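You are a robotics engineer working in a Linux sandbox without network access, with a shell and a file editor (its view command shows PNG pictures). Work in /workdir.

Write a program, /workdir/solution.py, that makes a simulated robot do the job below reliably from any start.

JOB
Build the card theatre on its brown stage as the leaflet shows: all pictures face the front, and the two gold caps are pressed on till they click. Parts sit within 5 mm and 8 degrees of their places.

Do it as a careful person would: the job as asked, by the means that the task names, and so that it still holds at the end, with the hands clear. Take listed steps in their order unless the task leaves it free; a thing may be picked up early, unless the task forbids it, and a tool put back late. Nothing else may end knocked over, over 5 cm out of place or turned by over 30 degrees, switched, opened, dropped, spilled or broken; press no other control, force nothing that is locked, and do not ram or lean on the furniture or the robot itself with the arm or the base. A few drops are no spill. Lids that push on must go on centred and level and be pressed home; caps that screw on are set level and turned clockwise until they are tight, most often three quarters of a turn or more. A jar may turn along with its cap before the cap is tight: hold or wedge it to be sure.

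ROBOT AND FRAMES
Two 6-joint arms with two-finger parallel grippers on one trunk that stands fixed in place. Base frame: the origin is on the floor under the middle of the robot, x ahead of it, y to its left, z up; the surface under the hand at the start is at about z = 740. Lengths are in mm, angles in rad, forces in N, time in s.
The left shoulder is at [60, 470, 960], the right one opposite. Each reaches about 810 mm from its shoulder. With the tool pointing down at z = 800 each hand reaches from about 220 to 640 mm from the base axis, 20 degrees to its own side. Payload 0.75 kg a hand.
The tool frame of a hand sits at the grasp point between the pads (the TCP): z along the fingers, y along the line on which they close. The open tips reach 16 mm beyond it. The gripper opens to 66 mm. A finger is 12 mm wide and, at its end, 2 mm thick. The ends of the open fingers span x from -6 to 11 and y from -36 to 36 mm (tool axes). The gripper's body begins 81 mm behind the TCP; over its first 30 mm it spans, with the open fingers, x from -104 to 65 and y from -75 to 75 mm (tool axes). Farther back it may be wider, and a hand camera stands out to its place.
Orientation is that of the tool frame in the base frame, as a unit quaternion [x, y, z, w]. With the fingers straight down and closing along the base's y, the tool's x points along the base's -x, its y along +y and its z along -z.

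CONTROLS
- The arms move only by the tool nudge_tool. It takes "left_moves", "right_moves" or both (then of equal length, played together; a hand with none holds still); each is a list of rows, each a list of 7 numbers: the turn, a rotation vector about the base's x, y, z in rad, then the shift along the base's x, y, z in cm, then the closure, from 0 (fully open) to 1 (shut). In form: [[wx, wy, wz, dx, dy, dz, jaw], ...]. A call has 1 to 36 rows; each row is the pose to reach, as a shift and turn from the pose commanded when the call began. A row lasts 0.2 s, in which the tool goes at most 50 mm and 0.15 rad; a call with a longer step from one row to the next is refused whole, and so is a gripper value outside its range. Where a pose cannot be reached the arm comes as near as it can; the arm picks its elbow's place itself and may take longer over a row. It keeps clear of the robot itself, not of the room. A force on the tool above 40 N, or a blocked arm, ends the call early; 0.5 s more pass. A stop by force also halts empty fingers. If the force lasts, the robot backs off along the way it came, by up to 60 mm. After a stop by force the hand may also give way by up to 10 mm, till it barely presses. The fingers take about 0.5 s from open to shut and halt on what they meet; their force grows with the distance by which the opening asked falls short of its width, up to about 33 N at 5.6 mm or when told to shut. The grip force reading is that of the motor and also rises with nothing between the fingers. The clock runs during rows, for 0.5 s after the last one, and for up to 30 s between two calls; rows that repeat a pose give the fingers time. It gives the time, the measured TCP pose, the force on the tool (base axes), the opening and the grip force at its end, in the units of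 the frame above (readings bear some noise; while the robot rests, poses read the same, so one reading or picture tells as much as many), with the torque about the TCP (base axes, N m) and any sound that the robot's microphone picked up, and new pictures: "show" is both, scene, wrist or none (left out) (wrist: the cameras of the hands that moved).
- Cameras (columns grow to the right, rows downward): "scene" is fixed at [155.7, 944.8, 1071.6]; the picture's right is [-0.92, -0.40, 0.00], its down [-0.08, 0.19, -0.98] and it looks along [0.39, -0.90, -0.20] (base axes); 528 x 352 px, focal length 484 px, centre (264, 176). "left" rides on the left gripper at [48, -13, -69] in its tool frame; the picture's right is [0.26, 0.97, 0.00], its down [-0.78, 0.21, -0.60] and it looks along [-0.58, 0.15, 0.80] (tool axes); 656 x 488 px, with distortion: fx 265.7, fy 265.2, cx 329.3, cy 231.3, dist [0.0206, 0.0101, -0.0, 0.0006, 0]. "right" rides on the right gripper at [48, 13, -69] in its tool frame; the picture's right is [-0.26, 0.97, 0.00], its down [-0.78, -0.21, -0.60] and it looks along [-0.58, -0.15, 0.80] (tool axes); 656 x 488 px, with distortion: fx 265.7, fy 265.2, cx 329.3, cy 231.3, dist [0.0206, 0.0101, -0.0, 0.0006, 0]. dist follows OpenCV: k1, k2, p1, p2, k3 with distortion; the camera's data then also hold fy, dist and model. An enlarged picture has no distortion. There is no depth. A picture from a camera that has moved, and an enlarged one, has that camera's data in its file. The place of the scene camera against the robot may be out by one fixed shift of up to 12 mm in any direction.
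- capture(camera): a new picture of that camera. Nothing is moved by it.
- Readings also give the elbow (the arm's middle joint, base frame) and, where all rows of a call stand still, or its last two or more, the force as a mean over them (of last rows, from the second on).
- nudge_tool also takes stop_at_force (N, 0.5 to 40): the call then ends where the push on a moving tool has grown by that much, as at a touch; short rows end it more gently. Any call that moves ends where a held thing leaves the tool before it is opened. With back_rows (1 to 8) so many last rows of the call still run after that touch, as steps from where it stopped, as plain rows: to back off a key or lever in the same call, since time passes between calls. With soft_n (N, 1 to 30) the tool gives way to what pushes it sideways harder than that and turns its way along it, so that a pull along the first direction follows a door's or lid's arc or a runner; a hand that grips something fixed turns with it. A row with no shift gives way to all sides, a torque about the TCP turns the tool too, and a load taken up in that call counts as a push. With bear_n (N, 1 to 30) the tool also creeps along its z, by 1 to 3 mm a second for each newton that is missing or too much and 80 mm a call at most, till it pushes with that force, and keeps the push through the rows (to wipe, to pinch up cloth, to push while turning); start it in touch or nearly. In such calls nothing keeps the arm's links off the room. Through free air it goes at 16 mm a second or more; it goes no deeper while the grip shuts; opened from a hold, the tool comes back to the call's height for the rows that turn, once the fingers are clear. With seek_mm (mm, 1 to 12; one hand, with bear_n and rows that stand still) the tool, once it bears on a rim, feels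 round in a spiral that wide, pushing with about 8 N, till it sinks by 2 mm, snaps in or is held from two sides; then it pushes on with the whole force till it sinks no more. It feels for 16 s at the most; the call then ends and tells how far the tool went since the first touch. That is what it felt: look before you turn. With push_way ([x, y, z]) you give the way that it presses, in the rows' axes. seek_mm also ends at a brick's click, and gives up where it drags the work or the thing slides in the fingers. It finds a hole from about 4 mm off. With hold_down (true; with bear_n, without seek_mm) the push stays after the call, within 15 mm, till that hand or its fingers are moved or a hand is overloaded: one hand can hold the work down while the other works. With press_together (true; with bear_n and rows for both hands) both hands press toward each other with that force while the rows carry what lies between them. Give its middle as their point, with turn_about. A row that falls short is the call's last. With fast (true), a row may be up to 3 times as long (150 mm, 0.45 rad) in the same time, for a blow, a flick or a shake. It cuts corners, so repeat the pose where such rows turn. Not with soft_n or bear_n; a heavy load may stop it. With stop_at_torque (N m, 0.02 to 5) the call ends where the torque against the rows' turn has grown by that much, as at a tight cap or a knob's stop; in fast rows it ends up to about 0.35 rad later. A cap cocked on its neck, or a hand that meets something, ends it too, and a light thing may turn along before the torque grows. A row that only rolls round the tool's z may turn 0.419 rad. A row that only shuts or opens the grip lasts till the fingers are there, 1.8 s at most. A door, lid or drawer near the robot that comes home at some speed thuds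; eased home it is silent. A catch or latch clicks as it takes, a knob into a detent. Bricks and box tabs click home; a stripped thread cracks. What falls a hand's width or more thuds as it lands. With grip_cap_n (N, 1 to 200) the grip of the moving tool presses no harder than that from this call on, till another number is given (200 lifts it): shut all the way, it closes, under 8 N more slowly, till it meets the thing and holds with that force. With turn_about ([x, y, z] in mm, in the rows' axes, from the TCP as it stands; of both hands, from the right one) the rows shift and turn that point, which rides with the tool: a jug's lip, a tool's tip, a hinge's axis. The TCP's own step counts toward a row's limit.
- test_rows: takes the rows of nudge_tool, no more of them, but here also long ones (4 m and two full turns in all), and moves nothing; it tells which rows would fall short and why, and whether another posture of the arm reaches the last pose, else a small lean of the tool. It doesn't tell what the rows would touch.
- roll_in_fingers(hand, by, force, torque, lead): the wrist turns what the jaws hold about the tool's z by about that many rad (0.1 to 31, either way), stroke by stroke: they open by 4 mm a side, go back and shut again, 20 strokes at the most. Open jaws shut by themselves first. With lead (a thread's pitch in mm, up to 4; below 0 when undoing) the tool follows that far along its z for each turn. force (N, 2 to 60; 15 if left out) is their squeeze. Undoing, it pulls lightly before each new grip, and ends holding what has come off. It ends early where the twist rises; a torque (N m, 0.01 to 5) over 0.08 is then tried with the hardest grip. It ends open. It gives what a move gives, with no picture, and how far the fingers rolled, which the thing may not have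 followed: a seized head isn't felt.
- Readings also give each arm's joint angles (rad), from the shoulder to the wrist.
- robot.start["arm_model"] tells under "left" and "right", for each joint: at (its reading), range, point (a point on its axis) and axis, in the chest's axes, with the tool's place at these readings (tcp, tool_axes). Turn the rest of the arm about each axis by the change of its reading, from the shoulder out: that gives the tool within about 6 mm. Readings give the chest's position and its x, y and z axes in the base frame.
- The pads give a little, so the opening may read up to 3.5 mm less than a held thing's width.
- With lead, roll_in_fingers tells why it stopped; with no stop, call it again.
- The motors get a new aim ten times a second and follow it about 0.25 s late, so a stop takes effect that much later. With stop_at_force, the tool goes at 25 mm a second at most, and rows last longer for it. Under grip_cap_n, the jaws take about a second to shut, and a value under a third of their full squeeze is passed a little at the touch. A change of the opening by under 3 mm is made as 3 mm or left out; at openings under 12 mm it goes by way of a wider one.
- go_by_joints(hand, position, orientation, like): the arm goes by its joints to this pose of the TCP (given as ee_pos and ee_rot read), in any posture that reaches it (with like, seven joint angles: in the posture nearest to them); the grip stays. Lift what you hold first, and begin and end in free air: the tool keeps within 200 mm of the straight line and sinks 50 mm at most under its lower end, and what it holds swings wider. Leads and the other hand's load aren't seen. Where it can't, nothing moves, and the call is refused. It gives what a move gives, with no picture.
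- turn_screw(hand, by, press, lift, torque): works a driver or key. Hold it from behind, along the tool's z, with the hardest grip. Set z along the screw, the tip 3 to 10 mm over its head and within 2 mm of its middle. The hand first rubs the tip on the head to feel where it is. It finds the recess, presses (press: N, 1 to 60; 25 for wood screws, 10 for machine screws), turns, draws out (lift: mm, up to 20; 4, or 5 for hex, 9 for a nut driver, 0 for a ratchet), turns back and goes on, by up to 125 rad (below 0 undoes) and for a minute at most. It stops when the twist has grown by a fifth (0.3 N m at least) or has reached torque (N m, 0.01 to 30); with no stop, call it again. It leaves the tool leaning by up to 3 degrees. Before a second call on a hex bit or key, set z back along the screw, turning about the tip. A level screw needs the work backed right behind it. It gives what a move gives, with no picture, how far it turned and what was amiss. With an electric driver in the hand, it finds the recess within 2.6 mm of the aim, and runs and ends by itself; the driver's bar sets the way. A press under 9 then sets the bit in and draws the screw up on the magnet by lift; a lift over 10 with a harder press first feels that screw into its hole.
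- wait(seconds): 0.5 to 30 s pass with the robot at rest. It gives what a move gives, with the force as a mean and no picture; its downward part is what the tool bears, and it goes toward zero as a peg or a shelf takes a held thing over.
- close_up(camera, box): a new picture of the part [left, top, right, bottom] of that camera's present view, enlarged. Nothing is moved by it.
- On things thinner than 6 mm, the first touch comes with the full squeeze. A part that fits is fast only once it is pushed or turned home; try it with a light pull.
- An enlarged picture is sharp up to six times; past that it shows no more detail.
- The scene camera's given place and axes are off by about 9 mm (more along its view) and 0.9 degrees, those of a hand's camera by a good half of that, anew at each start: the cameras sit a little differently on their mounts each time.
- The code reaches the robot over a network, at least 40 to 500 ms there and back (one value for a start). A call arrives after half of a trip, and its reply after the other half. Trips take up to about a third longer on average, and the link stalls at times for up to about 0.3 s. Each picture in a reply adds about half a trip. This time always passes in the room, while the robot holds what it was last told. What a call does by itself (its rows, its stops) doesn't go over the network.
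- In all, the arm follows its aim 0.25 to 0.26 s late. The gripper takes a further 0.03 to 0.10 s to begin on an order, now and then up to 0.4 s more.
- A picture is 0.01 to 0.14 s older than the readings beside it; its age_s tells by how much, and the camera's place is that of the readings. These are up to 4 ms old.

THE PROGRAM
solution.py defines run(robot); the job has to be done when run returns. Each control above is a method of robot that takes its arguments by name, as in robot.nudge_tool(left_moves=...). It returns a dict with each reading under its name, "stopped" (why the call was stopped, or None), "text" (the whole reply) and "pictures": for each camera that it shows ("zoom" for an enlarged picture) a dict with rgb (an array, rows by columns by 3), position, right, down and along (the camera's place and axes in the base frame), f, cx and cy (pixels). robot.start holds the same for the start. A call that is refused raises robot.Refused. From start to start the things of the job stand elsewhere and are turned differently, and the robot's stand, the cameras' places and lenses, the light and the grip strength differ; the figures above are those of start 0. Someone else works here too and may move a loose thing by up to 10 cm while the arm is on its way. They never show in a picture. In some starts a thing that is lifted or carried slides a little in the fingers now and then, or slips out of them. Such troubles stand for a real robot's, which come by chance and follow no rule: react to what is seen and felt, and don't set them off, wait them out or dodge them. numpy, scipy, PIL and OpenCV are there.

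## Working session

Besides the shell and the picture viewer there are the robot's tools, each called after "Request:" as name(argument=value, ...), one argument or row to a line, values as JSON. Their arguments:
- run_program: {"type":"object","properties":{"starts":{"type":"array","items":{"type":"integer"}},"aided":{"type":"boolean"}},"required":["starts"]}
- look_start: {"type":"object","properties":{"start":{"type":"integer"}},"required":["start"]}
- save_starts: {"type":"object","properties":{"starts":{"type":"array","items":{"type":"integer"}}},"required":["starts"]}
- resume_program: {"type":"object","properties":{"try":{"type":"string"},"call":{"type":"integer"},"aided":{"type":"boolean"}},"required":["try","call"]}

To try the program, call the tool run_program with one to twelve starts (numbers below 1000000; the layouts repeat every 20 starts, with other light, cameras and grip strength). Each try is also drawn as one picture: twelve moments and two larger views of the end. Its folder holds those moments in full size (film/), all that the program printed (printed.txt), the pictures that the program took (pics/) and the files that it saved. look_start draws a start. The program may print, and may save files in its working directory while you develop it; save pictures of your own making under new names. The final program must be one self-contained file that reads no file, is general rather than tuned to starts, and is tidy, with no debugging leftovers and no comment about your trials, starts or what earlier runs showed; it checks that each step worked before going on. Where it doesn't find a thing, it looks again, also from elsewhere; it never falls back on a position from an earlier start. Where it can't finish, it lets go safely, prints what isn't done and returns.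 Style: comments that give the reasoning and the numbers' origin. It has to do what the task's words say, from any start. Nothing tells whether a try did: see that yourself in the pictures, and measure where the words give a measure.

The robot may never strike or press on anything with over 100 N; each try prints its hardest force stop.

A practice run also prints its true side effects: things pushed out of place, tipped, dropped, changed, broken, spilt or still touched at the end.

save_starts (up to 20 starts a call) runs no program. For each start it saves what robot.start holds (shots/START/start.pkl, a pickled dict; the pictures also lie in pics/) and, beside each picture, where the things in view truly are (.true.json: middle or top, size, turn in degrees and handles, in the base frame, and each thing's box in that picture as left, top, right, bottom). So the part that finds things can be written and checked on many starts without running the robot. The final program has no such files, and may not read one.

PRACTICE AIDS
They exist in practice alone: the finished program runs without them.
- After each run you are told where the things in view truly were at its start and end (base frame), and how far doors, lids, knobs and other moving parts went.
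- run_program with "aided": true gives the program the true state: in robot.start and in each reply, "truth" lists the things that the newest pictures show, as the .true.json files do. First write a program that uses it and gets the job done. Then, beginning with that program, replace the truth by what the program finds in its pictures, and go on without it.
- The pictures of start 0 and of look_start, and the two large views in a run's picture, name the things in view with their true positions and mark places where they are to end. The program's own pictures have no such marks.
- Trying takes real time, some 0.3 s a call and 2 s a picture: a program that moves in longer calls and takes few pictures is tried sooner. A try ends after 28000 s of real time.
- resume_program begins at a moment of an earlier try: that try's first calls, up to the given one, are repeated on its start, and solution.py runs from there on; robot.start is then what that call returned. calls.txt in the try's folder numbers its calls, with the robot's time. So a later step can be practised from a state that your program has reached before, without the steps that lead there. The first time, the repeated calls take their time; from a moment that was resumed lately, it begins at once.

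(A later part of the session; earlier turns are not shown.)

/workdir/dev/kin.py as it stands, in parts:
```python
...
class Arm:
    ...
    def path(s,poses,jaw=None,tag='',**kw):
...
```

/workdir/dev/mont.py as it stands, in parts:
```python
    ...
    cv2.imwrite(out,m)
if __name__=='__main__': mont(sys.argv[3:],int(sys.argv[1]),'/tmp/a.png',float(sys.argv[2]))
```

```bash
cd /workdir; grep -v "rack \|    loc" runs/019_start6/printed.txt | cut -c1-230 | head -75
```

```text
['right cap', 'left cap']
== blue waves left tilt 15.999999999999995 [-0.  20.1 19.7] 0.0 0.0
  stand 2 61 0.82 [-0.  -0.8  0.1  0.1  0.9 -0.1]
  at grasp [-0.4 -0.9 -0.1 -0.   0.6 -0.4] t50 gap 14.6 gf 0.0 F [-5.1, 1.7, 0.6]
  closed [ 0.6 -1.2  0.5  0.   0.5 -0.5] t51 gap 1.6 gf 25.8 F [-4.3, 2.1, 0.1]
  lifted t53 gap 1.6 gf 25.9 F [-1.1, 0.2, -5.0]
   meas 3 167 0.67 [(184, 136), (67, 31)] chg [ 0.3  1.   3.3  2.  -0.1 -1.9] off plane -0.61 normal [ 2.3 57.2  1.4] to goal [-1.7  1.3 23.4  0.6  3.   1.2] t63 gap 1.6 gf 25.5 F [-1.3, 2.1, 1.5]
   meas 4 189 0.75 [(185, 140), (67, 49)] chg [-0.1 -0.1 -0.2 -0.   0.2  0.1] off plane -0.53 normal [ 2.2 57.2  1.4] to goal [-0.4  0.5 17.5  0.4  0.2 -0.3] t68 gap 1.6 gf 26.0 F [-6.9, 7.7, -0.7]
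   meas 5 108 0.68 [(119, 92), (40, 16)] chg [ 0.6 -0.2 -0.2 -3.6  0.5  0.3] off plane -0.4 normal [ 1.9 57.2 -2.3] to goal [ 2.8 -0.2 12.7  0.3 -3.9  0.7] t72 gap 1.6 gf 25.8 F [6.0, -5.0, 0.2]
   meas 6 112 0.72 [(120, 101), (35, 11)] chg [-0.3 -0.2 -0.3 -1.2  1.3  0.2] off plane -0.22 normal [ 1.7 57.2 -3.5] to goal [ 4.4 -1.8 12.2  0.7 -5.9  1.1] t76 gap 1.6 gf 25.7 F [5.6, -5.9, 6.9]
  END 7 24 0.17 [-0.   0.3 -0.7 -0.2 -0.5 -0. ] [([480.0, -16.0, 776.0], -100.0, 90, [775.0, 777.0])]
== teal waves right tilt 32.0 [ -0.  -10.3  27.9] 0.0 0.0
  stand 9 44 0.94 [ 0.  -0.3  0.  -0.  -0.5  0.1]
  at grasp [0.8 1.3 0.7 0.  0.5 0.1] t109 gap 15.1 gf 0.1 F [-2.2, -2.7, -2.8]
  closed [ 0.6  1.3  1.2 -0.1  0.8 -0.1] t110 gap 1.6 gf 25.6 F [-1.9, -1.5, 0.7]
  lifted t113 gap 1.6 gf 25.9 F [-1.6, -1.5, -5.7]
   meas 10 131 0.60 [(144, 73), (75, 58)] chg [ 0.9 -0.1  0.9 -2.4 -0.1  1.4] off plane 0.23 normal [  0.9 -57.3   1.8] to goal [-6.2 -1.7 24.4 -0.3  3.3  0.1] t120 gap 1.6 gf 26.0 F [-5.2, -3.7, 1.5]
   meas 11 104 0.46 [(148, 77), (76, 27)] chg [ 0.7 -0.5  1.6 -0.3 -1.4 -1.7] off plane -0.33 normal [ -0.9 -57.3   2.1] to goal [ 0.9  0.5 15.6  0.9 -0.7  2.1] t126 gap 1.6 gf 26.0 F [0.6, -0.2, -1.6]
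   meas 12 118 0.52 [(153, 67), (76, 51)] chg [0.7 0.7 0.5 2.8 1.7 0.5] off plane 0.36 normal [ -0.4 -57.3  -0.7] to goal [ 2.4 -2.4 15.4 -1.4 -2.7 -1.7] t131 gap 1.6 gf 25.5 F [15.3, 11.1, -2.6]
   meas 13 120 0.51 [(159, 64), (75, 56)] chg [-0.5 -0.2 -0.3 -0.6  0.8  0.4] off plane 0.14 normal [  0.  -57.3  -0.1] to goal [ 0.3  0.6 17.1 -0.6  0.7 -0.5] t136 gap 1.6 gf 25.7 F [-5.8, -5.7, 1.2]
   meas 14 122 0.53 [(154, 65), (76, 57)] chg [ 0.7  0.2 -1.1  0.1  0.6 -0. ] off plane 0.29 normal [  0.  -57.3  -0.2] to goal [ 0.7  0.2 15.9 -1.   0.5 -0.7] t140 gap 1.6 gf 26.3 F [3.9, 2.4, 0.9]
   meas 15 38 0.30 [(94, 14), (34, 24)] chg [-0.5 -0.3 -1.3 -1.6 -1.4  1.2] off plane 0.05 normal [  1.2 -57.3   1.3] to goal [ 0.6  1.5 10.2  0.9  2.3 -1.2] t144 gap 1.6 gf 25.6 F [3.8, -0.3, 7.0]
  END 16 50 0.39 [ 0.2 -1.6  0.7 -0.2  1.2  0.6] [([551.0, -15.0, 780.0], -90.0, 0, [761.0, 799.0])]
== boat right tilt 40.00000000000001 [ 0.   0.2 55.4] 0.0 2.0
  stand 18 78 0.84 [-0.1  0.9 -0.1  0.1 -0.3 -0.1]
  at grasp [-0.2  0.4 -0.5  0.3  0.5  0.5] t177 gap 14.8 gf 0.0 F [-5.9, 0.8, 0.9]
  closed [ 0.3 -0.  -0.4  0.3  0.5  0.4] t178 gap 1.3 gf 26.1 F [-4.4, 1.4, 2.9]
  lifted t180 gap 1.3 gf 25.7 F [-0.9, 0.8, -5.4]
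   meas 19 122 0.55 [(128, 52), (92, 70)] chg [ 0.1  0.2 -1.7 -0.8  1.5  0.2] off plane 0.33 normal [  0.2 -57.3   0.1] to goal [-4.6 -3.3 25.7 -2.2 -0.5  0.1] t189 gap 1.3 gf 25.7 F [1.7, 0.0, 2.2]
   meas 20 119 0.63 [(103, 54), (86, 65)] chg [-1.7  0.1 -1.8 -0.  -0.6 -0.1] off plane 0.41 normal [  0.1 -57.3   0.1] to goal [-2.5  0.7 20.1  0.3 -1.4 -0. ] t194 gap 1.3 gf 25.4 F [-3.3, -3.3, -3.5]
   meas 21 147 0.71 [(121, 93), (87, 54)] chg [-0.  -0.2 -1.9 -0.3 -1.6  0.1] off plane 0.27 normal [  0.1 -57.3   0.4] to goal [ 1.9  1.8 23.2  2.6 -2.2  0.4] t198 gap 1.3 gf 26.2 F [4.1, 2.8, 1.3]
   meas 22 162 0.82 [(116, 113), (82, 49)] chg [-1.5  0.7 -0.8  1.6  1.8 -0.9] off plane 0.92 normal [ -0.7 -57.3  -1.1] to goal [ 1.2 -1.3 21.1 -1.7 -3.6 -0.6] t204 gap 1.3 gf 25.5 F [9.7, 5.1, 0.7]
   meas 23 160 0.76 [(120, 103), (91, 57)] chg [ 3.8 -0.2  0.4 -0.4 -0.3  0.5] off plane 0.77 normal [ -0.2 -57.3  -0.7] to goal [ 0.5 -3.4 18.2 -1.2 -2.9 -1.2] t208 gap 1.3 gf 26.3 F [12.7, 6.8, 3.5]
   meas 24 114 0.72 [(83, 72), (76, 42)] chg [-3.8 -0.1 -1.  -0.2 -0.3 -0.3] off plane 0.68 normal [ -0.5 -57.3  -0.5] to goal [-0.6 -0.6 16.9 -1.2 -3.  -0.9] t212 gap 1.3 gf 26.7 F [5.3, 2.5, 3.5]
   meas 25 117 0.79 [(86, 81), (62, 36)] chg [-0.3  0.2 -0.2 -0.3  0.4 -0.5] off plane 0.89 normal [ -1.  -57.3  -0.2] to goal [-0.3 -0.9  9.3 -1.6 -3.5 -0.3] t216 gap 1.3 gf 26.1 F [4.8, 1.5, 4.5]
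   meas 26 119 0.79 [(91, 83), (59, 36)] chg [ 0.   0.1 -0.3 -1.8  0.7  0.9] off plane 1.01 normal [ -0.1 -57.3   1.5] to goal [-0.1 -0.7  8.3 -2.  -1.6  0.1] t220 gap 1.4 gf 25.9 F [-12.8, -12.1, 11.4]
  END 27 29 0.24 [-0.1 -0.5 -0.  -0.1 -0.4  0.3] [([571.0, -24.0, 798.0], -91.0, 1, [761.0, 835.0])]
== frog right tilt 40.00000000000001 [ 0.  -1.2 38.2] 0.0 0.0
  stand 29 77 0.84 [-0.  -0.2 -0.   0.  -0.5  0. ]
  at grasp [1.4 0.9 1.  0.1 0.7 0. ] t250 gap 15.5 gf 0.2 F [-4.6, -1.3, -2.9]
  closed [1.6 0.9 1.  0.1 0.7 0. ] t251 gap 1.6 gf 26.8 F [-1.5, -2.5, 0.4]
  lifted t253 gap 1.6 gf 26.7 F [-1.0, -1.0, -4.5]
   meas 30 133 0.88 [(97, 92), (54, 41)] chg [ 0.6 -1.2  1.5 -0.3 -0.5  0.8] off plane 0.27 normal [  0.4 -57.3  -0.3] to goal [-2.2 -2.  20.  -0.7  1.9  0. ] t260 gap 1.6 gf 25.8 F [-5.1, -2.9, 2.0]
   meas 31 135 0.87 [(99, 94), (57, 41)] chg [-0.2 -0.  -0.2 -0.  -0.2 -0. ] off plane 0.23 normal [  0.4 -57.3  -0.2] to goal [-0.1  0.4 17.9  0.2 -0.1  0. ] t265 gap 1.6 gf 26.0 F [10.3, 5.7, -3.1]
   meas 32 115 0.91 [(85, 84), (41, 31)] chg [-1.6 -0.2 -0.8 -0.3 -0.6 -0.2] off plane 0.05 normal [  0.2 -57.3   0. ] to goal [-0.4  0.2 11.2  1.7 -1.2  0.7] t270 gap 1.6 gf 26.6 F [3.7, 2.6, 1.4]
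   meas 33 100 0.89 [(79, 77), (33, 23)] chg [ 0.2  0.  -0.1 -0.1  0.5  0.1] off plane 0.09 normal [  0.3 -57.3   0.1] to goal [ 0.1  0.5  3.5  1.2 -0.7  0.7] t274 gap 1.6 gf 26.0 F [-9.3, -4.9, 1.5]
  END 34 123 0.96 [-0.   0.2  1.1 -0.6 -0.1  0.4] [([508.0, -46.0, 788.0], -90.0, 0, [761.0, 816.0])]
== duck left tilt 40.00000000000001 [ 0.  -0.2 33.1] 0.0 0.0
  stand 37 61 0.95 [-0.1  0.8 -0.  -0.   0.1 -0. ]
  at grasp [ 1.1 -1.4  2.5  0.2  0.  -0. ] t303 gap 15.1 gf 0.0 F [4.7, -1.4, -4.5]
  closed [ 0.3 -0.8  2.8  0.3  0.1 -0. ] t304 gap 1.6 gf 26.0 F [5.9, -2.0, 0.7]
  lifted t306 gap 1.6 gf 25.9 F [-1.2, -0.6, -4.5]
   meas 39 125 0.98 [(79, 77), (49, 48)] chg [-1.1  0.5  3.4  0.2  0.5 -0. ] off plane -0.24 normal [ 0.  57.3  0.2] to goal [-5.4  1.3 19.6  1.4  1.7 -0.2] t312 gap 1.6 gf 25.7 F [-7.2, 5.3, 2.4]
   meas 40 129 0.93 [(87, 85), (52, 44)] chg [ 0.8 -0.1  0.1  0.   0.1 -0.1] off plane -0.12 normal [ 0.1 57.3  0.2] to goal [-0.9 -0.1 16.2  0.2 -0.2  0.8] t319 gap 1.6 gf 26.1 F [10.6, -7.8, -3.4]
   meas 41 128 0.94 [(86, 84), (50, 44)] chg [-0.8  0.2  0.7  0.1  0.   0.2] off plane -0.3 normal [-0.1 57.3  0.3] to goal [ 0.6 -0.6 17.8  0.  -0.3  0.5] t323 gap 1.6 gf 26.0 F [-5.4, 2.7, -0.5]
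   meas 42 100 0.93 [(71, 67), (36, 33)] chg [ 0.4 -0.1  0.3 -0.2  0.6  0.1] off plane -0.18 normal [-0.2 57.3  0. ] to goal [ 0.2 -0.1  9.4 -0.5 -1.3  0.4] t328 gap 1.6 gf 26.0 F [4.6, -4.9, 2.0]
   meas 44 89 0.92 [(65, 63), (32, 26)] chg [ 1.2 -0.   0.5 -0.1 -0.7  0.1] off plane -0.18 normal [-0.2 57.3 -0. ] to goal [ 0.4 -2.   2.5 -1.5 -2.   0.7] t332 gap 1.6 gf 25.8 F [2.5, -1.6, 2.6]
  END 45 23 0.24 [ 0.3 -0.7  0.5 -0.6 -1.3  0.3] [([507.0, 4.0, 792.0], -91.0, 3, [761.0, 822.0])]
== left reeds left tilt 15.999999999999995 [-0.   8.  45.7] 0.0 1.0
  stand 47 125 0.75 [-0.   0.2 -0.1 -0.  -0.6  0.1]
  at grasp [-0.7 -0.2  0.1 -0.1  0.1 -0.3] t361 gap 14.6 gf 0.1 F [-7.3, 3.2, 1.2]
  closed [ 0.1  0.3  0.2 -0.1  0.  -0.5] t362 gap 1.8 gf 26.4 F [-6.3, 2.8, 1.5]
  lifted t364 gap 1.8 gf 25.6 F [-0.3, 0.4, -4.9]
   meas 48 213 0.52 [(286, 132), (123, 81)] chg [ 0.8 -0.3 -0.9  0.2  0.5  0. ] off plane 0.41 normal [ 0.5 57.3  0. ] to goal [-1.9  2.5 29.3  0.8 -0.4 -0.2] t371 gap 1.8 gf 25.9 F [-13.6, 10.5, 0.1]
   meas 49 172 0.43 [(275, 122), (123, 50)] chg [ 1.5 -0.3  0.9  0.6 -1.7  0.6] off plane 0.74 normal [-0.1 57.3  0.6] to goal [-1.1  0.1 14.1 -1.5 -0.5 -0.7] t376 gap 1.8 gf 25.9 F [14.0, -10.2, -0.4]
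   meas 50 153 0.39 [(269, 110), (122, 43)] chg [ 0.7 -0.3 -1.6  1.8 -2.4  4.3] off plane 1.17 normal [-4.4 57.1  2.3] to goal [-2.5  0.2 16.3 -3.9  0.1 -5.7] t380 gap 1.8 gf 26.1 F [-2.3, 2.5, -1.1]
   meas 51 137 0.37 [(262, 98), (112, 39)] chg [-1.1  1.1 -2.3  2.4 -1.6  3.1] off plane 0.13 normal [-7.6 56.6  4.5] to goal [ 0.6 -0.5 19.7 -1.8  1.  -3.9] t386 gap 1.8 gf 25.9 F [-13.5, 9.9, 0.3]
   meas 52 115 0.32 [(248, 85), (110, 30)] chg [-0.  -0.2 -1.3  0.2 -0.5  0.8] off plane 0.42 normal [-8.4 56.5  4.7] to goal [ 0.  -0.9 20.3 -0.9 -1.6 -0.8] t392 gap 1.8 gf 25.9 F [13.4, -11.4, 0.0]
   meas 53 114 0.33 [(243, 86), (102, 28)] chg [-0.2  0.1 -1.8  0.7  0.1  0.5] off plane 0.44 normal [-8.9 56.3  5.3] to goal [ 0.  -0.1 22.  -0.9 -1.2 -1.5] t395 gap 1.8 gf 25.7 F [12.4, -11.7, -0.2]
   meas 54 125 0.36 [(234, 87), (109, 38)] chg [-0.   0.1  0.6  1.5 -0.6  0.1] off plane 0.3 normal [-9.1 56.2  6.7] to goal [ 1.7 -1.7 21.2 -2.3 -0.6 -1.8] t399 gap 1.8 gf 26.0 F [1.1, -2.0, 5.3]
   meas 56 105 0.30 [(240, 81), (110, 24)] chg [-0.2 -0.1 -0.2  0.8  0.1  0.3] off plane 0.36 normal [-9.4 56.   7.5] to goal [ 5.3 -3.8 20.7 -3.8 -1.3 -2.3] t404 gap 2.0 gf 25.6 F [1.9, -1.0, 15.3]
    !! left 408.3 None ['left hand out of reach, approached as far as the arm can: row 1 (row 1: the arm is stretched; short by 0.0 mm and 0.052 rad)']
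  END 57 50 0.17 [-0.1  0.1  0.2  0.1  0.3  0.1] [([527.0, 38.0, 813.0], -84.0, 18, [775.0, 852.0])]
== right reeds right tilt 15.999999999999995 [ 0.  -0.6 41.6] 0.0 0.0
  stand 60 123 0.75 [ 0.2 -0.   0.  -0.1 -0.6  0. ]
```

View /workdir/runs/019_start6/film.png

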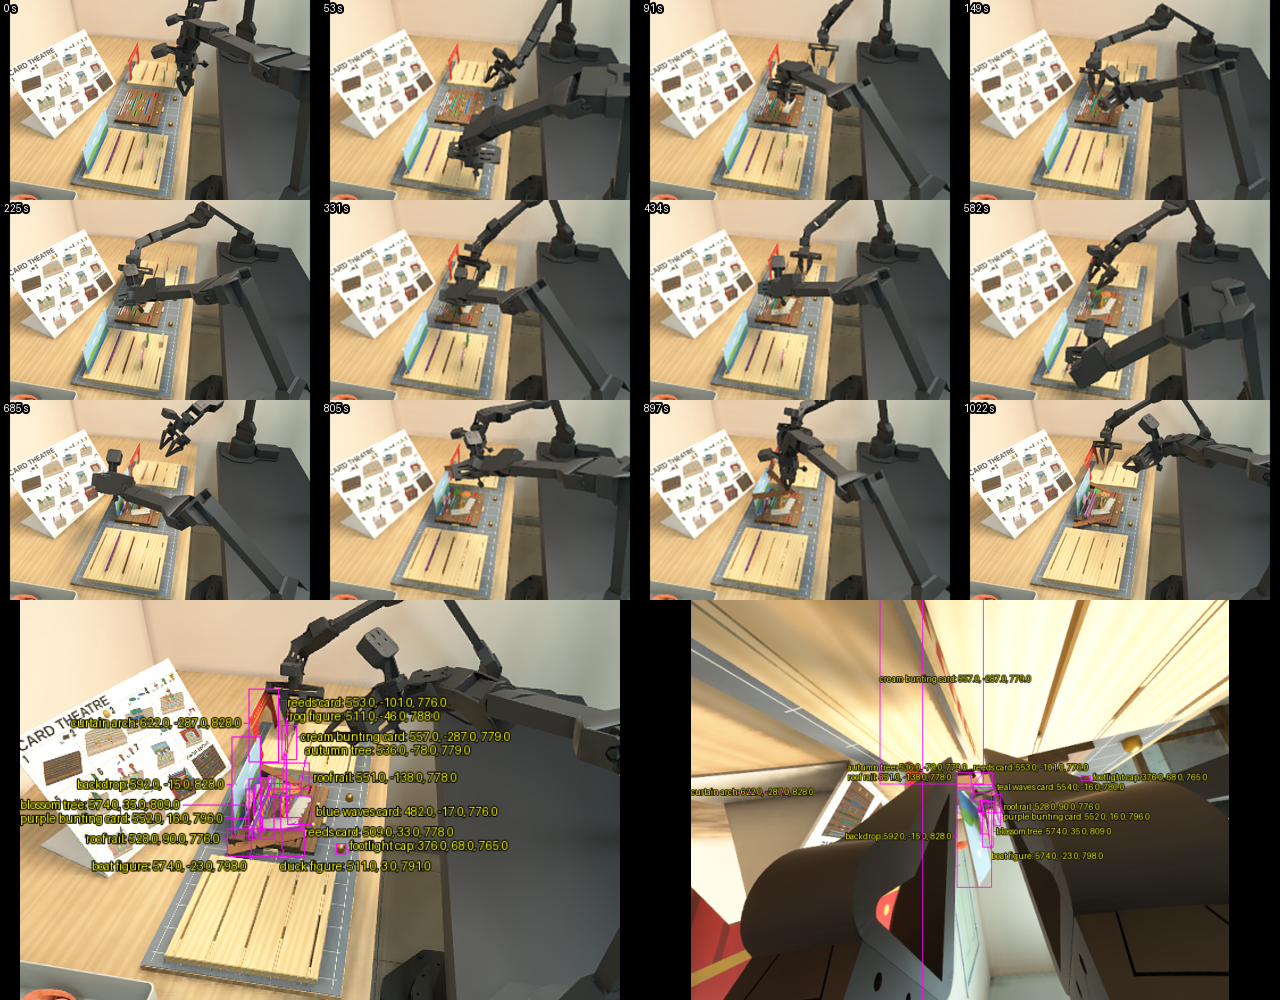

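```bash
cd /workdir && cat > dev/ov.py <<'E'
import sys,glob,cv2,numpy as np,os
# ov.py run which(0|1|b) cols scale n n n
run=glob.glob(f'/workdir/runs/{sys.argv[1]}*')[0]; w=sys.argv[2]; cols=int(sys.argv[3]); sc=float(sys.argv[4]); ims=[]
for n in sys.argv[5:]:
    im=cv2.imread(glob.glob(f'{run}/ov/{int(n):03d}_*')[0])
    parts=[im[:,i:i+984] for i in range(0,im.shape[1],984)]
    for p in (parts if w=='b' else [parts[min(int(w),len(parts)-1)]]):
        p=cv2.resize(p,None,fx=sc,fy=sc,interpolation=cv2.INTER_AREA); cv2.putText(p,n,(4,18),0,.6,(0,0,255),2); ims.append(p)
while len(ims)%cols: ims.append(0*ims[0])
if os.path.exists('/tmp/a.png'): os.remove('/tmp/a.png')
cv2.imwrite('/tmp/a.png',np.vstack([np.hstack(ims[i:i+cols]) for i in range(0,len(ims),cols)]))
E
python3 dev/ov.py 019 b 2 0.66 4 10 19 48
```

```text
(no output)
```

View /tmp/a.png

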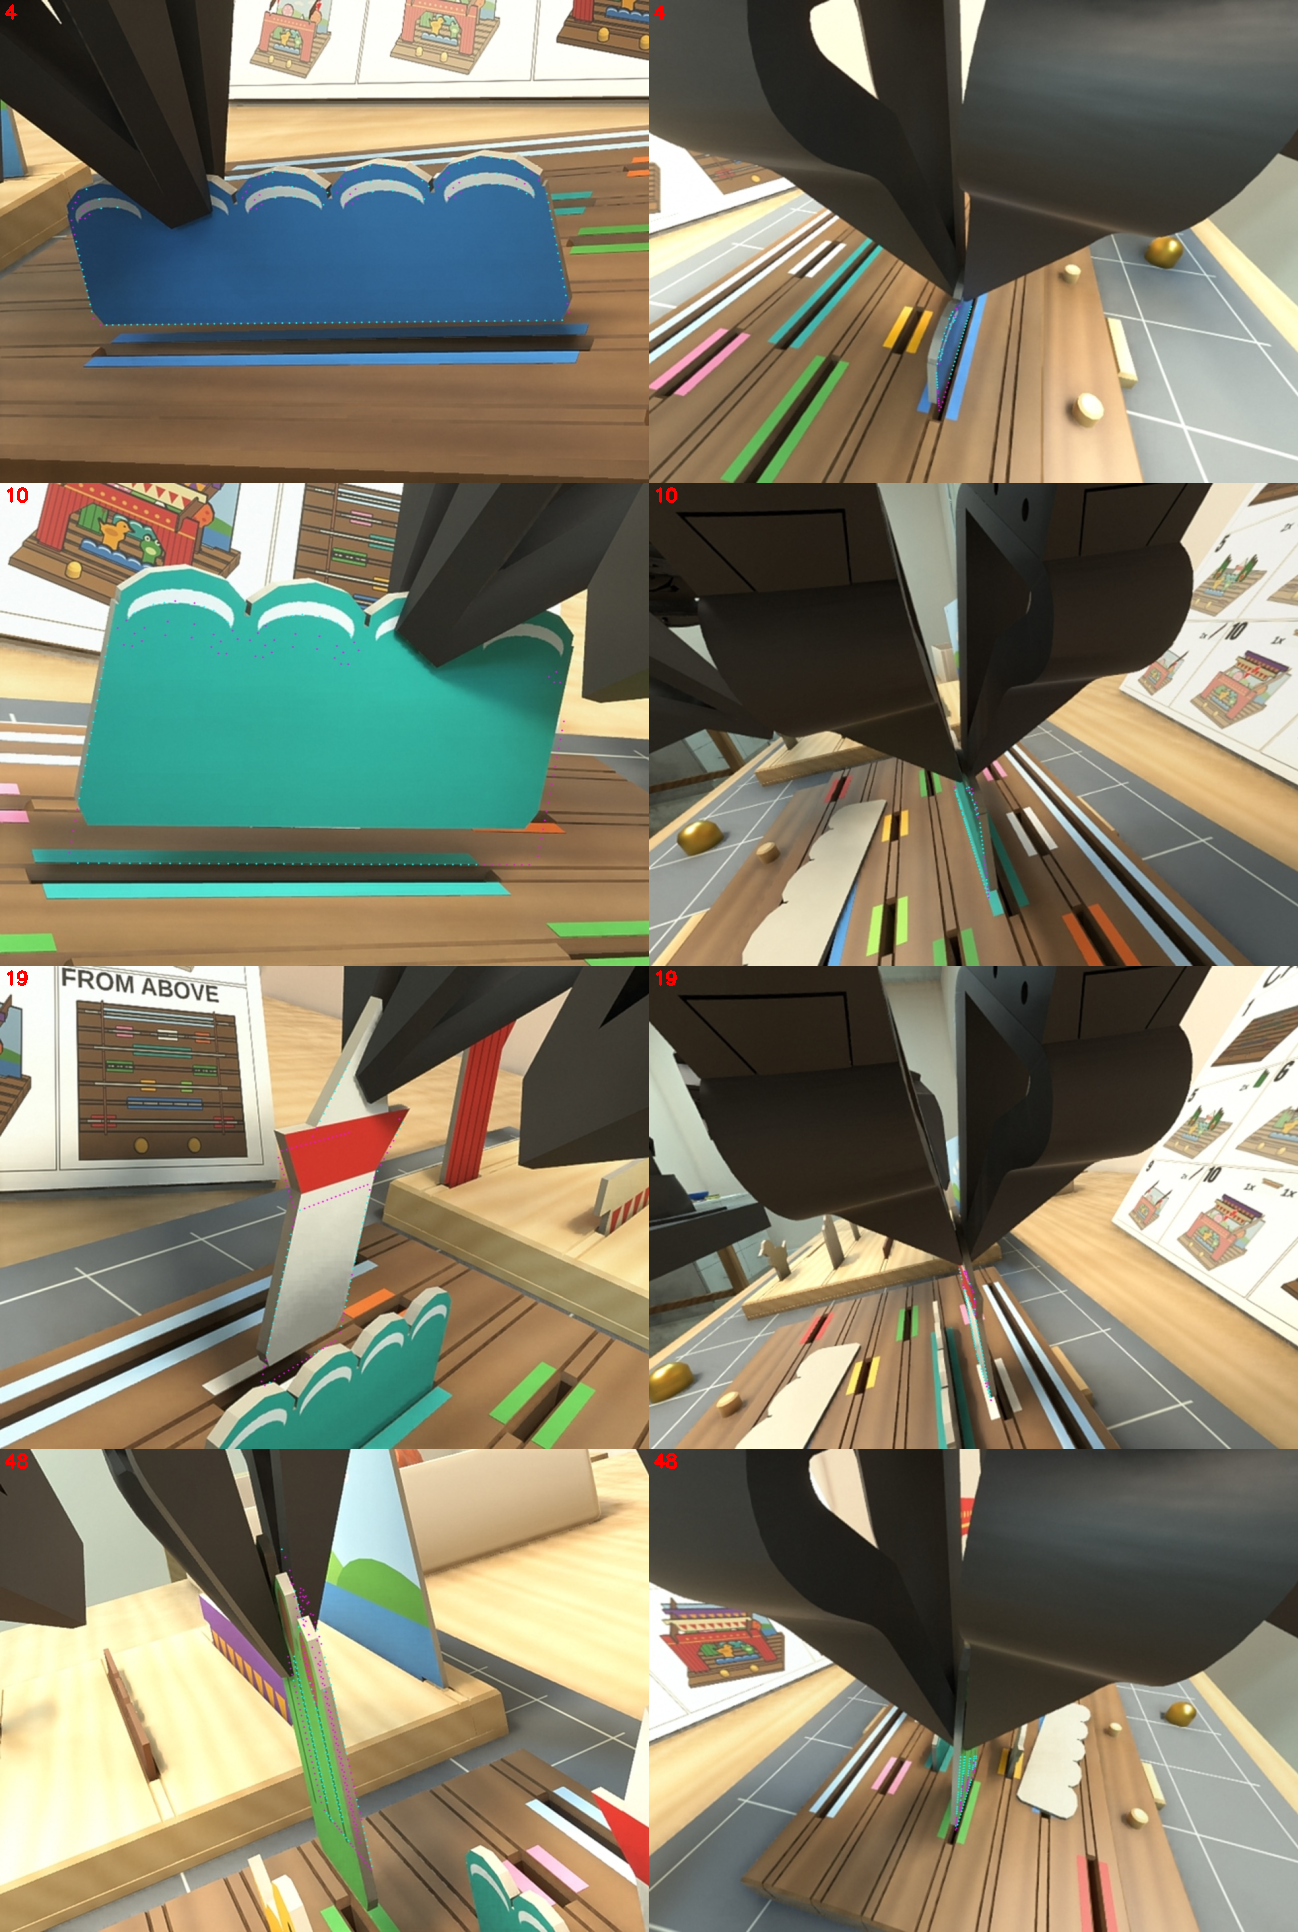

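```bash
cd /workdir && grep -v "rack " runs/019_start6/printed.txt | cut -c1-150 | sed -n '1,12p;28,46p;52,64p'; grep -c "loc.*OK" runs/019_start6/printed.txt; grep -c "loc.*FAIL" runs/019_start6/printed.txt; sed -n '66,84p' runs/019_start6/calls.txt | cut -c1-160; ls runs/019_start6/pics/*.png | wc -l
```

```text
    loc l OK f266 n1 977 0.84 [  3.1 -22.7  -0.4   2.2  -1.1   0.4] 
    loc r OK f266 n1 1073 0.85 [ 1.6 11.1  0.4  1.1  1.7 -0.4] 
    loc l OK f266 n1 607 0.78 [-0.5  0.7 -0.4 -0.1 -0.4  0.2] 
    loc r OK f266 n2 649 0.77 [-3.6 -1.2 -1.1 -0.3  0.2 -0.1] 
['right cap', 'left cap']
== blue waves left tilt 15.999999999999995 [-0.  20.1 19.7] 0.0 0.0
    loc r OK f266 n1 1024 0.88 [ 0.8 -0.7 -0.3 -0.1 -0.3  0.1] 
    loc r OK f1066 n1 857 0.98 [ 0.5 -0.3  0.1 -0.   0.   0. ] 
    loc l OK f266 n13 319 0.69 [ 2.6  2.  -1.5 -0.1 -0.2 -0.1] 1
  stand 2 61 0.82 [-0.  -0.8  0.1  0.1  0.9 -0.1]
  at grasp [-0.4 -0.9 -0.1 -0.   0.6 -0.4] t50 gap 14.6 gf 0.0 F [-5.1, 1.7, 0.6]
  closed [ 0.6 -1.2  0.5  0.   0.5 -0.5] t51 gap 1.6 gf 25.8 F [-4.3, 2.1, 0.1]
  at grasp [0.8 1.3 0.7 0.  0.5 0.1] t109 gap 15.1 gf 0.1 F [-2.2, -2.7, -2.8]
  closed [ 0.6  1.3  1.2 -0.1  0.8 -0.1] t110 gap 1.6 gf 25.6 F [-1.9, -1.5, 0.7]
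  lifted t113 gap 1.6 gf 25.9 F [-1.6, -1.5, -5.7]
    loc r OK f266 n1 648 0.82 [ 0.6  0.6  1.6  0.2 -0.3 -0.1] 
   meas 10 131 0.60 [(144, 73), (75, 58)] chg [ 0.9 -0.1  0.9 -2.4 -0.1  1.4] off plane 0.23 normal [  0.9 -57.3   1.8] to goal [-6.2 -1.7 24.4 -0.3  
    loc r OK f266 n1 632 0.84 [-0.   0.1  0.1  0.  -0.   0. ] 
   meas 11 104 0.46 [(148, 77), (76, 27)] chg [ 0.7 -0.5  1.6 -0.3 -1.4 -1.7] off plane -0.33 normal [ -0.9 -57.3   2.1] to goal [ 0.9  0.5 15.6  0.9 
    loc r OK f266 n1 652 0.86 [ 0.3 -0.1  0.2  0.  -0.  -0. ] 
   meas 12 118 0.52 [(153, 67), (76, 51)] chg [0.7 0.7 0.5 2.8 1.7 0.5] off plane 0.36 normal [ -0.4 -57.3  -0.7] to goal [ 2.4 -2.4 15.4 -1.4 -2.7 -1
    loc r OK f266 n1 658 0.84 [-0.1  0.1 -0.3 -0.  -0.  -0. ] 
   meas 13 120 0.51 [(159, 64), (75, 56)] chg [-0.5 -0.2 -0.3 -0.6  0.8  0.4] off plane 0.14 normal [  0.  -57.3  -0.1] to goal [ 0.3  0.6 17.1 -0.6  
    loc r OK f266 n1 649 0.84 [-0.1  0.   0.1 -0.   0.   0. ] 
   meas 14 122 0.53 [(154, 65), (76, 57)] chg [ 0.7  0.2 -1.1  0.1  0.6 -0. ] off plane 0.29 normal [  0.  -57.3  -0.2] to goal [ 0.7  0.2 15.9 -1.   
    loc r OK f266 n1 595 0.82 [-0.1 -0.4 -0.1 -0.  -0.   0. ] 
   meas 15 38 0.30 [(94, 14), (34, 24)] chg [-0.5 -0.3 -1.3 -1.6 -1.4  1.2] off plane 0.05 normal [  1.2 -57.3   1.3] to goal [ 0.6  1.5 10.2  0.9  2.
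  END 16 50 0.39 [ 0.2 -1.6  0.7 -0.2  1.2  0.6] [([551.0, -15.0, 780.0], -90.0, 0, [761.0, 799.0])]
== boat right tilt 40.00000000000001 [ 0.   0.2 55.4] 0.0 2.0
    loc l OK f266 n1 722 0.80 [-0.   0.6  0.4  0.1 -0.1  0.1] 
    loc l OK f806 n1 499 0.83 [-0.2 -0.1 -0.2  0.1 -0.   0.1] 
    loc r OK f266 n1 752 0.80 [-0.1  0.5  0.4 -0.  -0.  -0.1] 
   meas 19 122 0.55 [(128, 52), (92, 70)] chg [ 0.1  0.2 -1.7 -0.8  1.5  0.2] off plane 0.33 normal [  0.2 -57.3   0.1] to goal [-4.6 -3.3 25.7 -2.2 -
    loc r OK f266 n1 716 0.77 [-0.1 -0.2  0.1  0.  -0.   0.1] 
   meas 20 119 0.63 [(103, 54), (86, 65)] chg [-1.7  0.1 -1.8 -0.  -0.6 -0.1] off plane 0.41 normal [  0.1 -57.3   0.1] to goal [-2.5  0.7 20.1  0.3 -
    loc r OK f266 n1 700 0.78 [ 0.  -0.1 -0.3 -0.   0.1 -0. ] 
   meas 21 147 0.71 [(121, 93), (87, 54)] chg [-0.  -0.2 -1.9 -0.3 -1.6  0.1] off plane 0.27 normal [  0.1 -57.3   0.4] to goal [ 1.9  1.8 23.2  2.6 -
    loc r OK f266 n1 695 0.78 [ 0.1  0.  -0.  -0.  -0.  -0. ] 
   meas 22 162 0.82 [(116, 113), (82, 49)] chg [-1.5  0.7 -0.8  1.6  1.8 -0.9] off plane 0.92 normal [ -0.7 -57.3  -1.1] to goal [ 1.2 -1.3 21.1 -1.7 
    loc r OK f266 n1 710 0.80 [-0.   0.1  0.3  0.  -0.   0. ] 
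   meas 23 160 0.76 [(120, 103), (91, 57)] chg [ 3.8 -0.2  0.4 -0.4 -0.3  0.5] off plane 0.77 normal [ -0.2 -57.3  -0.7] to goal [ 0.5 -3.4 18.2 -1.2 
    loc r OK f266 n1 692 0.79 [-0.   0.1 -0.3 -0.1 -0.  -0. ] 
   meas 24 114 0.72 [(83, 72), (76, 42)] chg [-3.8 -0.1 -1.  -0.2 -0.3 -0.3] off plane 0.68 normal [ -0.5 -57.3  -0.5] to goal [-0.6 -0.6 16.9 -1.2 -3
    loc r OK f266 n1 633 0.76 [ 0.2 -0.1  0.3  0.   0.  -0. ] 
122
18
66 120.8 s capture
67 121.4 s close_up
68 123.1 s nudge_tool
69 124.1 s nudge_tool
70 125.5 s wait
71 125.8 s capture
72 126.4 s close_up
73 127.9 s nudge_tool
74 129.4 s nudge_tool
75 130.7 s wait
76 131.1 s capture
77 131.7 s close_up
78 133.5 s nudge_tool
79 134.7 s nudge_tool
80 136.1 s wait
81 136.4 s capture
82 137.1 s close_up
83 138.6 s nudge_tool
84 140.0 s wait
262
```

```bash
cd /workdir && python3 - <<'E'
import json,glob,numpy as np
for f in sorted(glob.glob('runs/019_start6/pics/0[4-8]*.json')):
    if 'true' in f: continue
    j=json.load(open(f)); print(f[-14:],j['position'],np.round(j['along'],4),j.get('age_s'))
E
```

```text
/040_left.json [475.7, 72.6, 880.8] [ 0.1383 -0.7854 -0.6033] 0.032
/041_zoom.json [322.1, -102.2, 868.7] [ 0.9191  0.3919 -0.0429] 0.034
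/046_left.json [474.7, 72.7, 873.3] [ 0.1509 -0.7922 -0.5912] 0.02
/047_zoom.json [322.3, -102.2, 868.6] [ 0.9192  0.3915 -0.043 ] 0.022
/051_left.json [475.3, 71.9, 867.8] [ 0.1601 -0.7959 -0.5839] 0.026
/052_zoom.json [322.4, -102.2, 868.5] [ 0.9193  0.3913 -0.0431] 0.032
/055_left.json [475.1, 71.0, 865.7] [ 0.1712 -0.803  -0.571 ] 0.033
/056_zoom.json [322.4, -102.2, 868.4] [ 0.9194  0.3911 -0.0432] 0.045
/060_zoom.json [322.5, -102.2, 868.3] [ 0.9195  0.3909 -0.0433] 0.021
061_scene.json [328.7, 756.7, 1451.1] [ 0.1279 -0.7647 -0.6316] 0.047
/069_left.json [409.0, 72.7, 863.3] [ 0.9352 -0.3458 -0.0769] 0.017
/070_zoom.json [408.9, 72.8, 863.2] [ 0.9351 -0.3458 -0.0772] 0.033
073_right.json [352.2, -349.8, 877.1] [ 0.1155  0.9061 -0.4069] 0.02
083_right.json [534.6, -105.7, 865.2] [ 0.1344  0.9019 -0.4105] 0.02
/084_zoom.json [407.3, 73.4, 860.5] [ 0.9344 -0.3464 -0.0828] 0.016
089_right.json [537.1, -104.4, 857.4] [ 0.1501  0.9028 -0.403 ] 0.019
```

```bash
cd /workdir && grep -v "rack \|    loc" runs/019_start6/printed.txt | sed -n '/== backdrop/,/== left rail/p' | sed 's/\[([0-9]*, [0-9]*), ([0-9]*, [0-9]*)\]//; s/ gf [0-9.]*//; s/  */ /g' | cut -c1-200; python3 dev/ov.py 019 0 3 0.45 $(ls runs/019_start6/ov | grep -v "loc\|stand\|end" | awk -F_ '!s[$2$3]++ {print $1+0}' | tail -9)
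```

```text
== backdrop left tilt 56.0 [ 0. 22.1 125.9] 0.0 3.0
 stand 102 221 0.80 [-0.8 -0.9 0.5 -0.1 -2.2 0.2]
 at grasp [-0.4 -0.7 0. -0.3 -0.1 -0.6] t651 gap 15.3 F [-11.8, -0.5, 0.3]
 closed [ 0.2 -0.1 0.2 -0.4 -0. -0.7] t652 gap 1.6 F [-11.2, -0.9, 1.6]
 lifted t654 gap 1.6 F [0.4, -0.3, -4.0]
 meas 104 617 0.88 chg [ 1.1 0.5 0.2 1.6 -0.5 0.1] off plane -0.49 normal [ 0.3 57.3 1. ] to goal [-6.9 -3.5 32.4 -0.5 -2.9 -1. ] t664 gap 1.6 F [-14.4, 9.0, -0.5]
 meas 106 535 0.81 chg [ 0.7 -0.4 0.4 -0.4 0.1 0.8] off plane -0.11 normal [-0.4 57.3 0.6] to goal [-0.3 -0.7 13.8 0.1 -3.8 -0.3] t670 gap 1.6 F [15.8, -9.9, -3.0]
 meas 108 505 0.84 chg [ 0.8 -0. 0.3 -0. 0.1 -0.2] off plane -0.11 normal [-0.3 57.3 0.5] to goal [ 0.6 -0.7 12.6 -0.1 -4. -0.3] t674 gap 1.6 F [12.6, -7.7, -0.9]
 meas 110 513 0.86 chg [ 0.1 0.1 0.5 0.4 0. -0.3] off plane -0.17 normal [ 0.1 57.3 0.9] to goal [ 0.8 -4.4 12.8 -0.2 -3.9 -0.2] t679 gap 1.6 F [-5.2, 2.7, 0.3]
 END 111 428 0.89 [-0.1 -2.4 -0.9 -0.3 3.7 -0.7] [([596.0, -17.0, 828.0], -91.0, 3, [761.0, 896.0])]
== arch right tilt 32.0 [ 0. 2.1 120.7] 0.0 0.0
 stand 114 100 0.27 [ 0. -0.2 -0. 0.1 -0.3 -0. ]
 at grasp [ 2.4 -4.1 1. 0.2 -0.3 -0.3] t710 gap 15.1 F [13.8, -0.9, 4.7]
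 closed [-2.6 6.5 -0.6 -0.1 0.2 0.7] t711 gap 0.0 F [8.0, 0.8, 2.3]
 lifted t713 gap 0.0 F [-1.1, -0.8, -4.1]
 meas 115 70 0.07 chg [ 1.3 2.7 -0.9 -1.8 0.7 -1.5] off plane 0.02 normal [ -1.1 -57.3 1.3] to goal [-11.1 2.5 33.5 -0.8 0.5 3. ] t722 gap 0.0 F [1.3, 1.3, 4.2]
 meas 116 93 0.09 chg [-0.9 -0.3 -0.1 0.2 0.5 0.7] off plane -0.33 normal [ -0.4 -57.3 1. ] to goal [-1.5 -0.6 15.5 -1. 0.9 -0.3] t728 gap 0.0 F [-10.0, -7.6, -1.2]
 meas 117 97 0.09 chg [-0.1 0.3 -0.6 -0.4 -0.1 0. ] off plane -0.03 normal [ -0.4 -57.3 1.5] to goal [-1.7 1.1 18.7 0.5 -0.3 -0.2] t733 gap 0.0 F [10.1, 7.9, -0.7]
 meas 118 103 0.10 chg [ 0.4 -0.3 0.5 -0.9 0.8 0.4] off plane -0.31 normal [ 0. -57.2 2.3] to goal [-1. -2. 15.5 -0.9 1.3 -0. ] t738 gap 0.0 F [-9.0, -7.6, -1.6]
 meas 119 96 0.09 chg [-0.9 0. 0.1 1. -0.5 -1. ] off plane -0.3 normal [ -1. -57.3 1.3] to goal [ 4.5 1.1 18. 0.6 -1.6 0.8] t743 gap 0.0 F [9.1, 9.2, -0.8]
 meas 120 101 0.10 chg [-1. 0. 0.1 -1. -0.3 1. ] off plane -0.27 normal [ -0. -57.3 2.2] to goal [-2.2 1.9 17.7 0.1 1.5 -0.7] t748 gap 0.0 F [-9.0, -7.8, -0.6]
 meas 121 74 0.07 chg [-0.3 0.2 -0.3 -0.9 -1.8 0.2] off plane -0.1 normal [ 0.1 -57.2 3.2] to goal [-1.8 5.2 12.9 2.2 0.6 0.2] t754 gap 0.0 F [9.6, 8.2, -0.7]
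 meas 122 102 0.10 chg [-0.4 0.1 4.7 0.1 -0.4 -0.7] off plane -0.27 normal [ -0.6 -57.2 3.1] to goal [-0.1 2.2 -4.5 2.8 -0.1 1.3] t758 gap 0.0 F [7.1, 6.9, 0.3]
 END 123 74 0.09 [-0. 0.4 -1. -0.2 -1. -0.2] [([607.0, -287.0, 827.0], -90.0, 3, [760.0, 895.0])]
== right rail right tilt 7.999999999999981 [ -0. -61.1 17. ] 0.0 0.0
 stand 127 23 0.53 [ 0. 0.5 0. -0. 1.2 0. ]
 at grasp [-0.4 0.1 -0.7 0. 0.2 0. ] t789 gap 14.9 F [0.1, -1.2, 1.9]
 closed [-0.6 0.1 -1.3 0. 0.2 0. ] t790 gap 1.6 F [-3.6, -2.5, 3.1]
 lifted t792 gap 1.6 F [-0.1, 0.7, -4.8]
 meas 129 90 0.36 chg [-0.5 0.6 0.7 1.2 -0.7 0.8] off plane 0.07 normal [ 0.8 -57.3 -1.4] to goal [-1.8 -1. 25.6 -1.2 -0.1 -0.7] t803 gap 1.6 F [-9.0, -9.2, -2.5]
 meas 131 206 0.83 chg [-0.8 -0.5 -4.5 -3.7 5.3 0.7] off plane -0.25 normal [ 1.5 -57.2 2.2] to goal [-0.3 0.2 12.2 3.8 5. -0.6] t810 gap 1.6 F [6.9, 7.8, 1.9]
 meas 133 213 0.86 chg [-1.2 -0.1 -0.4 -0.9 -0.1 -0.1] off plane -0.26 normal [ 1.4 -57.2 3.1] to goal [ 1.6 0.4 14.9 0.8 0.2 0.6] t816 gap 1.6 F [-1.2, -1.7, -1.8]
 meas 135 204 0.82 chg [ 0.5 0.1 -1. 0.1 0.1 0.2] off plane -0.15 normal [ 1.6 -57.2 2.9] to goal [-0. 1.3 13.2 -0.7 0.3 -0.3] t822 gap 1.6 F [-5.1, -6.4, -1.1]
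 meas 137 199 0.82 chg [-0.1 -0.1 0.5 0.1 -0. -0. ] off plane -0.22 normal [ 1.6 -57.2 2.8] to goal [-1. -0.6 9.9 -1.2 0.6 0. ] t827 gap 1.6 F [9.4, 11.7, 0.2]
 meas 139 204 0.83 chg [-0.1 0.1 -0.8 -0. 0. -0.1] off plane -0.09 normal [ 1.5 -57.2 2.9] to goal [-1. 0.6 12.2 0.6 -0.4 -0.4] t833 gap 1.6 F [6.9, 7.0, 0.7]
 meas 141 201 0.84 chg [-0.3 0. -0.3 0.1 -0.1 0.2] off plane -0.04 normal [ 1.7 -57.2 2.8] to goal [ 1.7 0.2 7.8 -0.2 0.1 -0.4] t838 gap 1.6 F [-8.2, -7.7, 0.6]
 meas 143 193 0.85 chg [ 0.1 0. -0.4 -0. -2.4 0. ] off plane 0.01 normal [ 1.5 -57.2 2.9] to goal [ 2.3 0. 4.8 -0.1 -2.6 -0.4] t844 gap 1.6 F [6.6, 6.2, 2.8]
 END 144 12 0.05 [ 0.4 0. 0. 0.1 -1.8 -0.1] [([500.0, 257.0, 773.0], -90.0, 0, [760.0, 787.0]), ([535.0, -93.0, 842.0], 179.0, 45, [777.0, 907.0])]
== left rail left tilt 7.999999999999981 [-0. 61.1 17. ] 0.0 0.0
```

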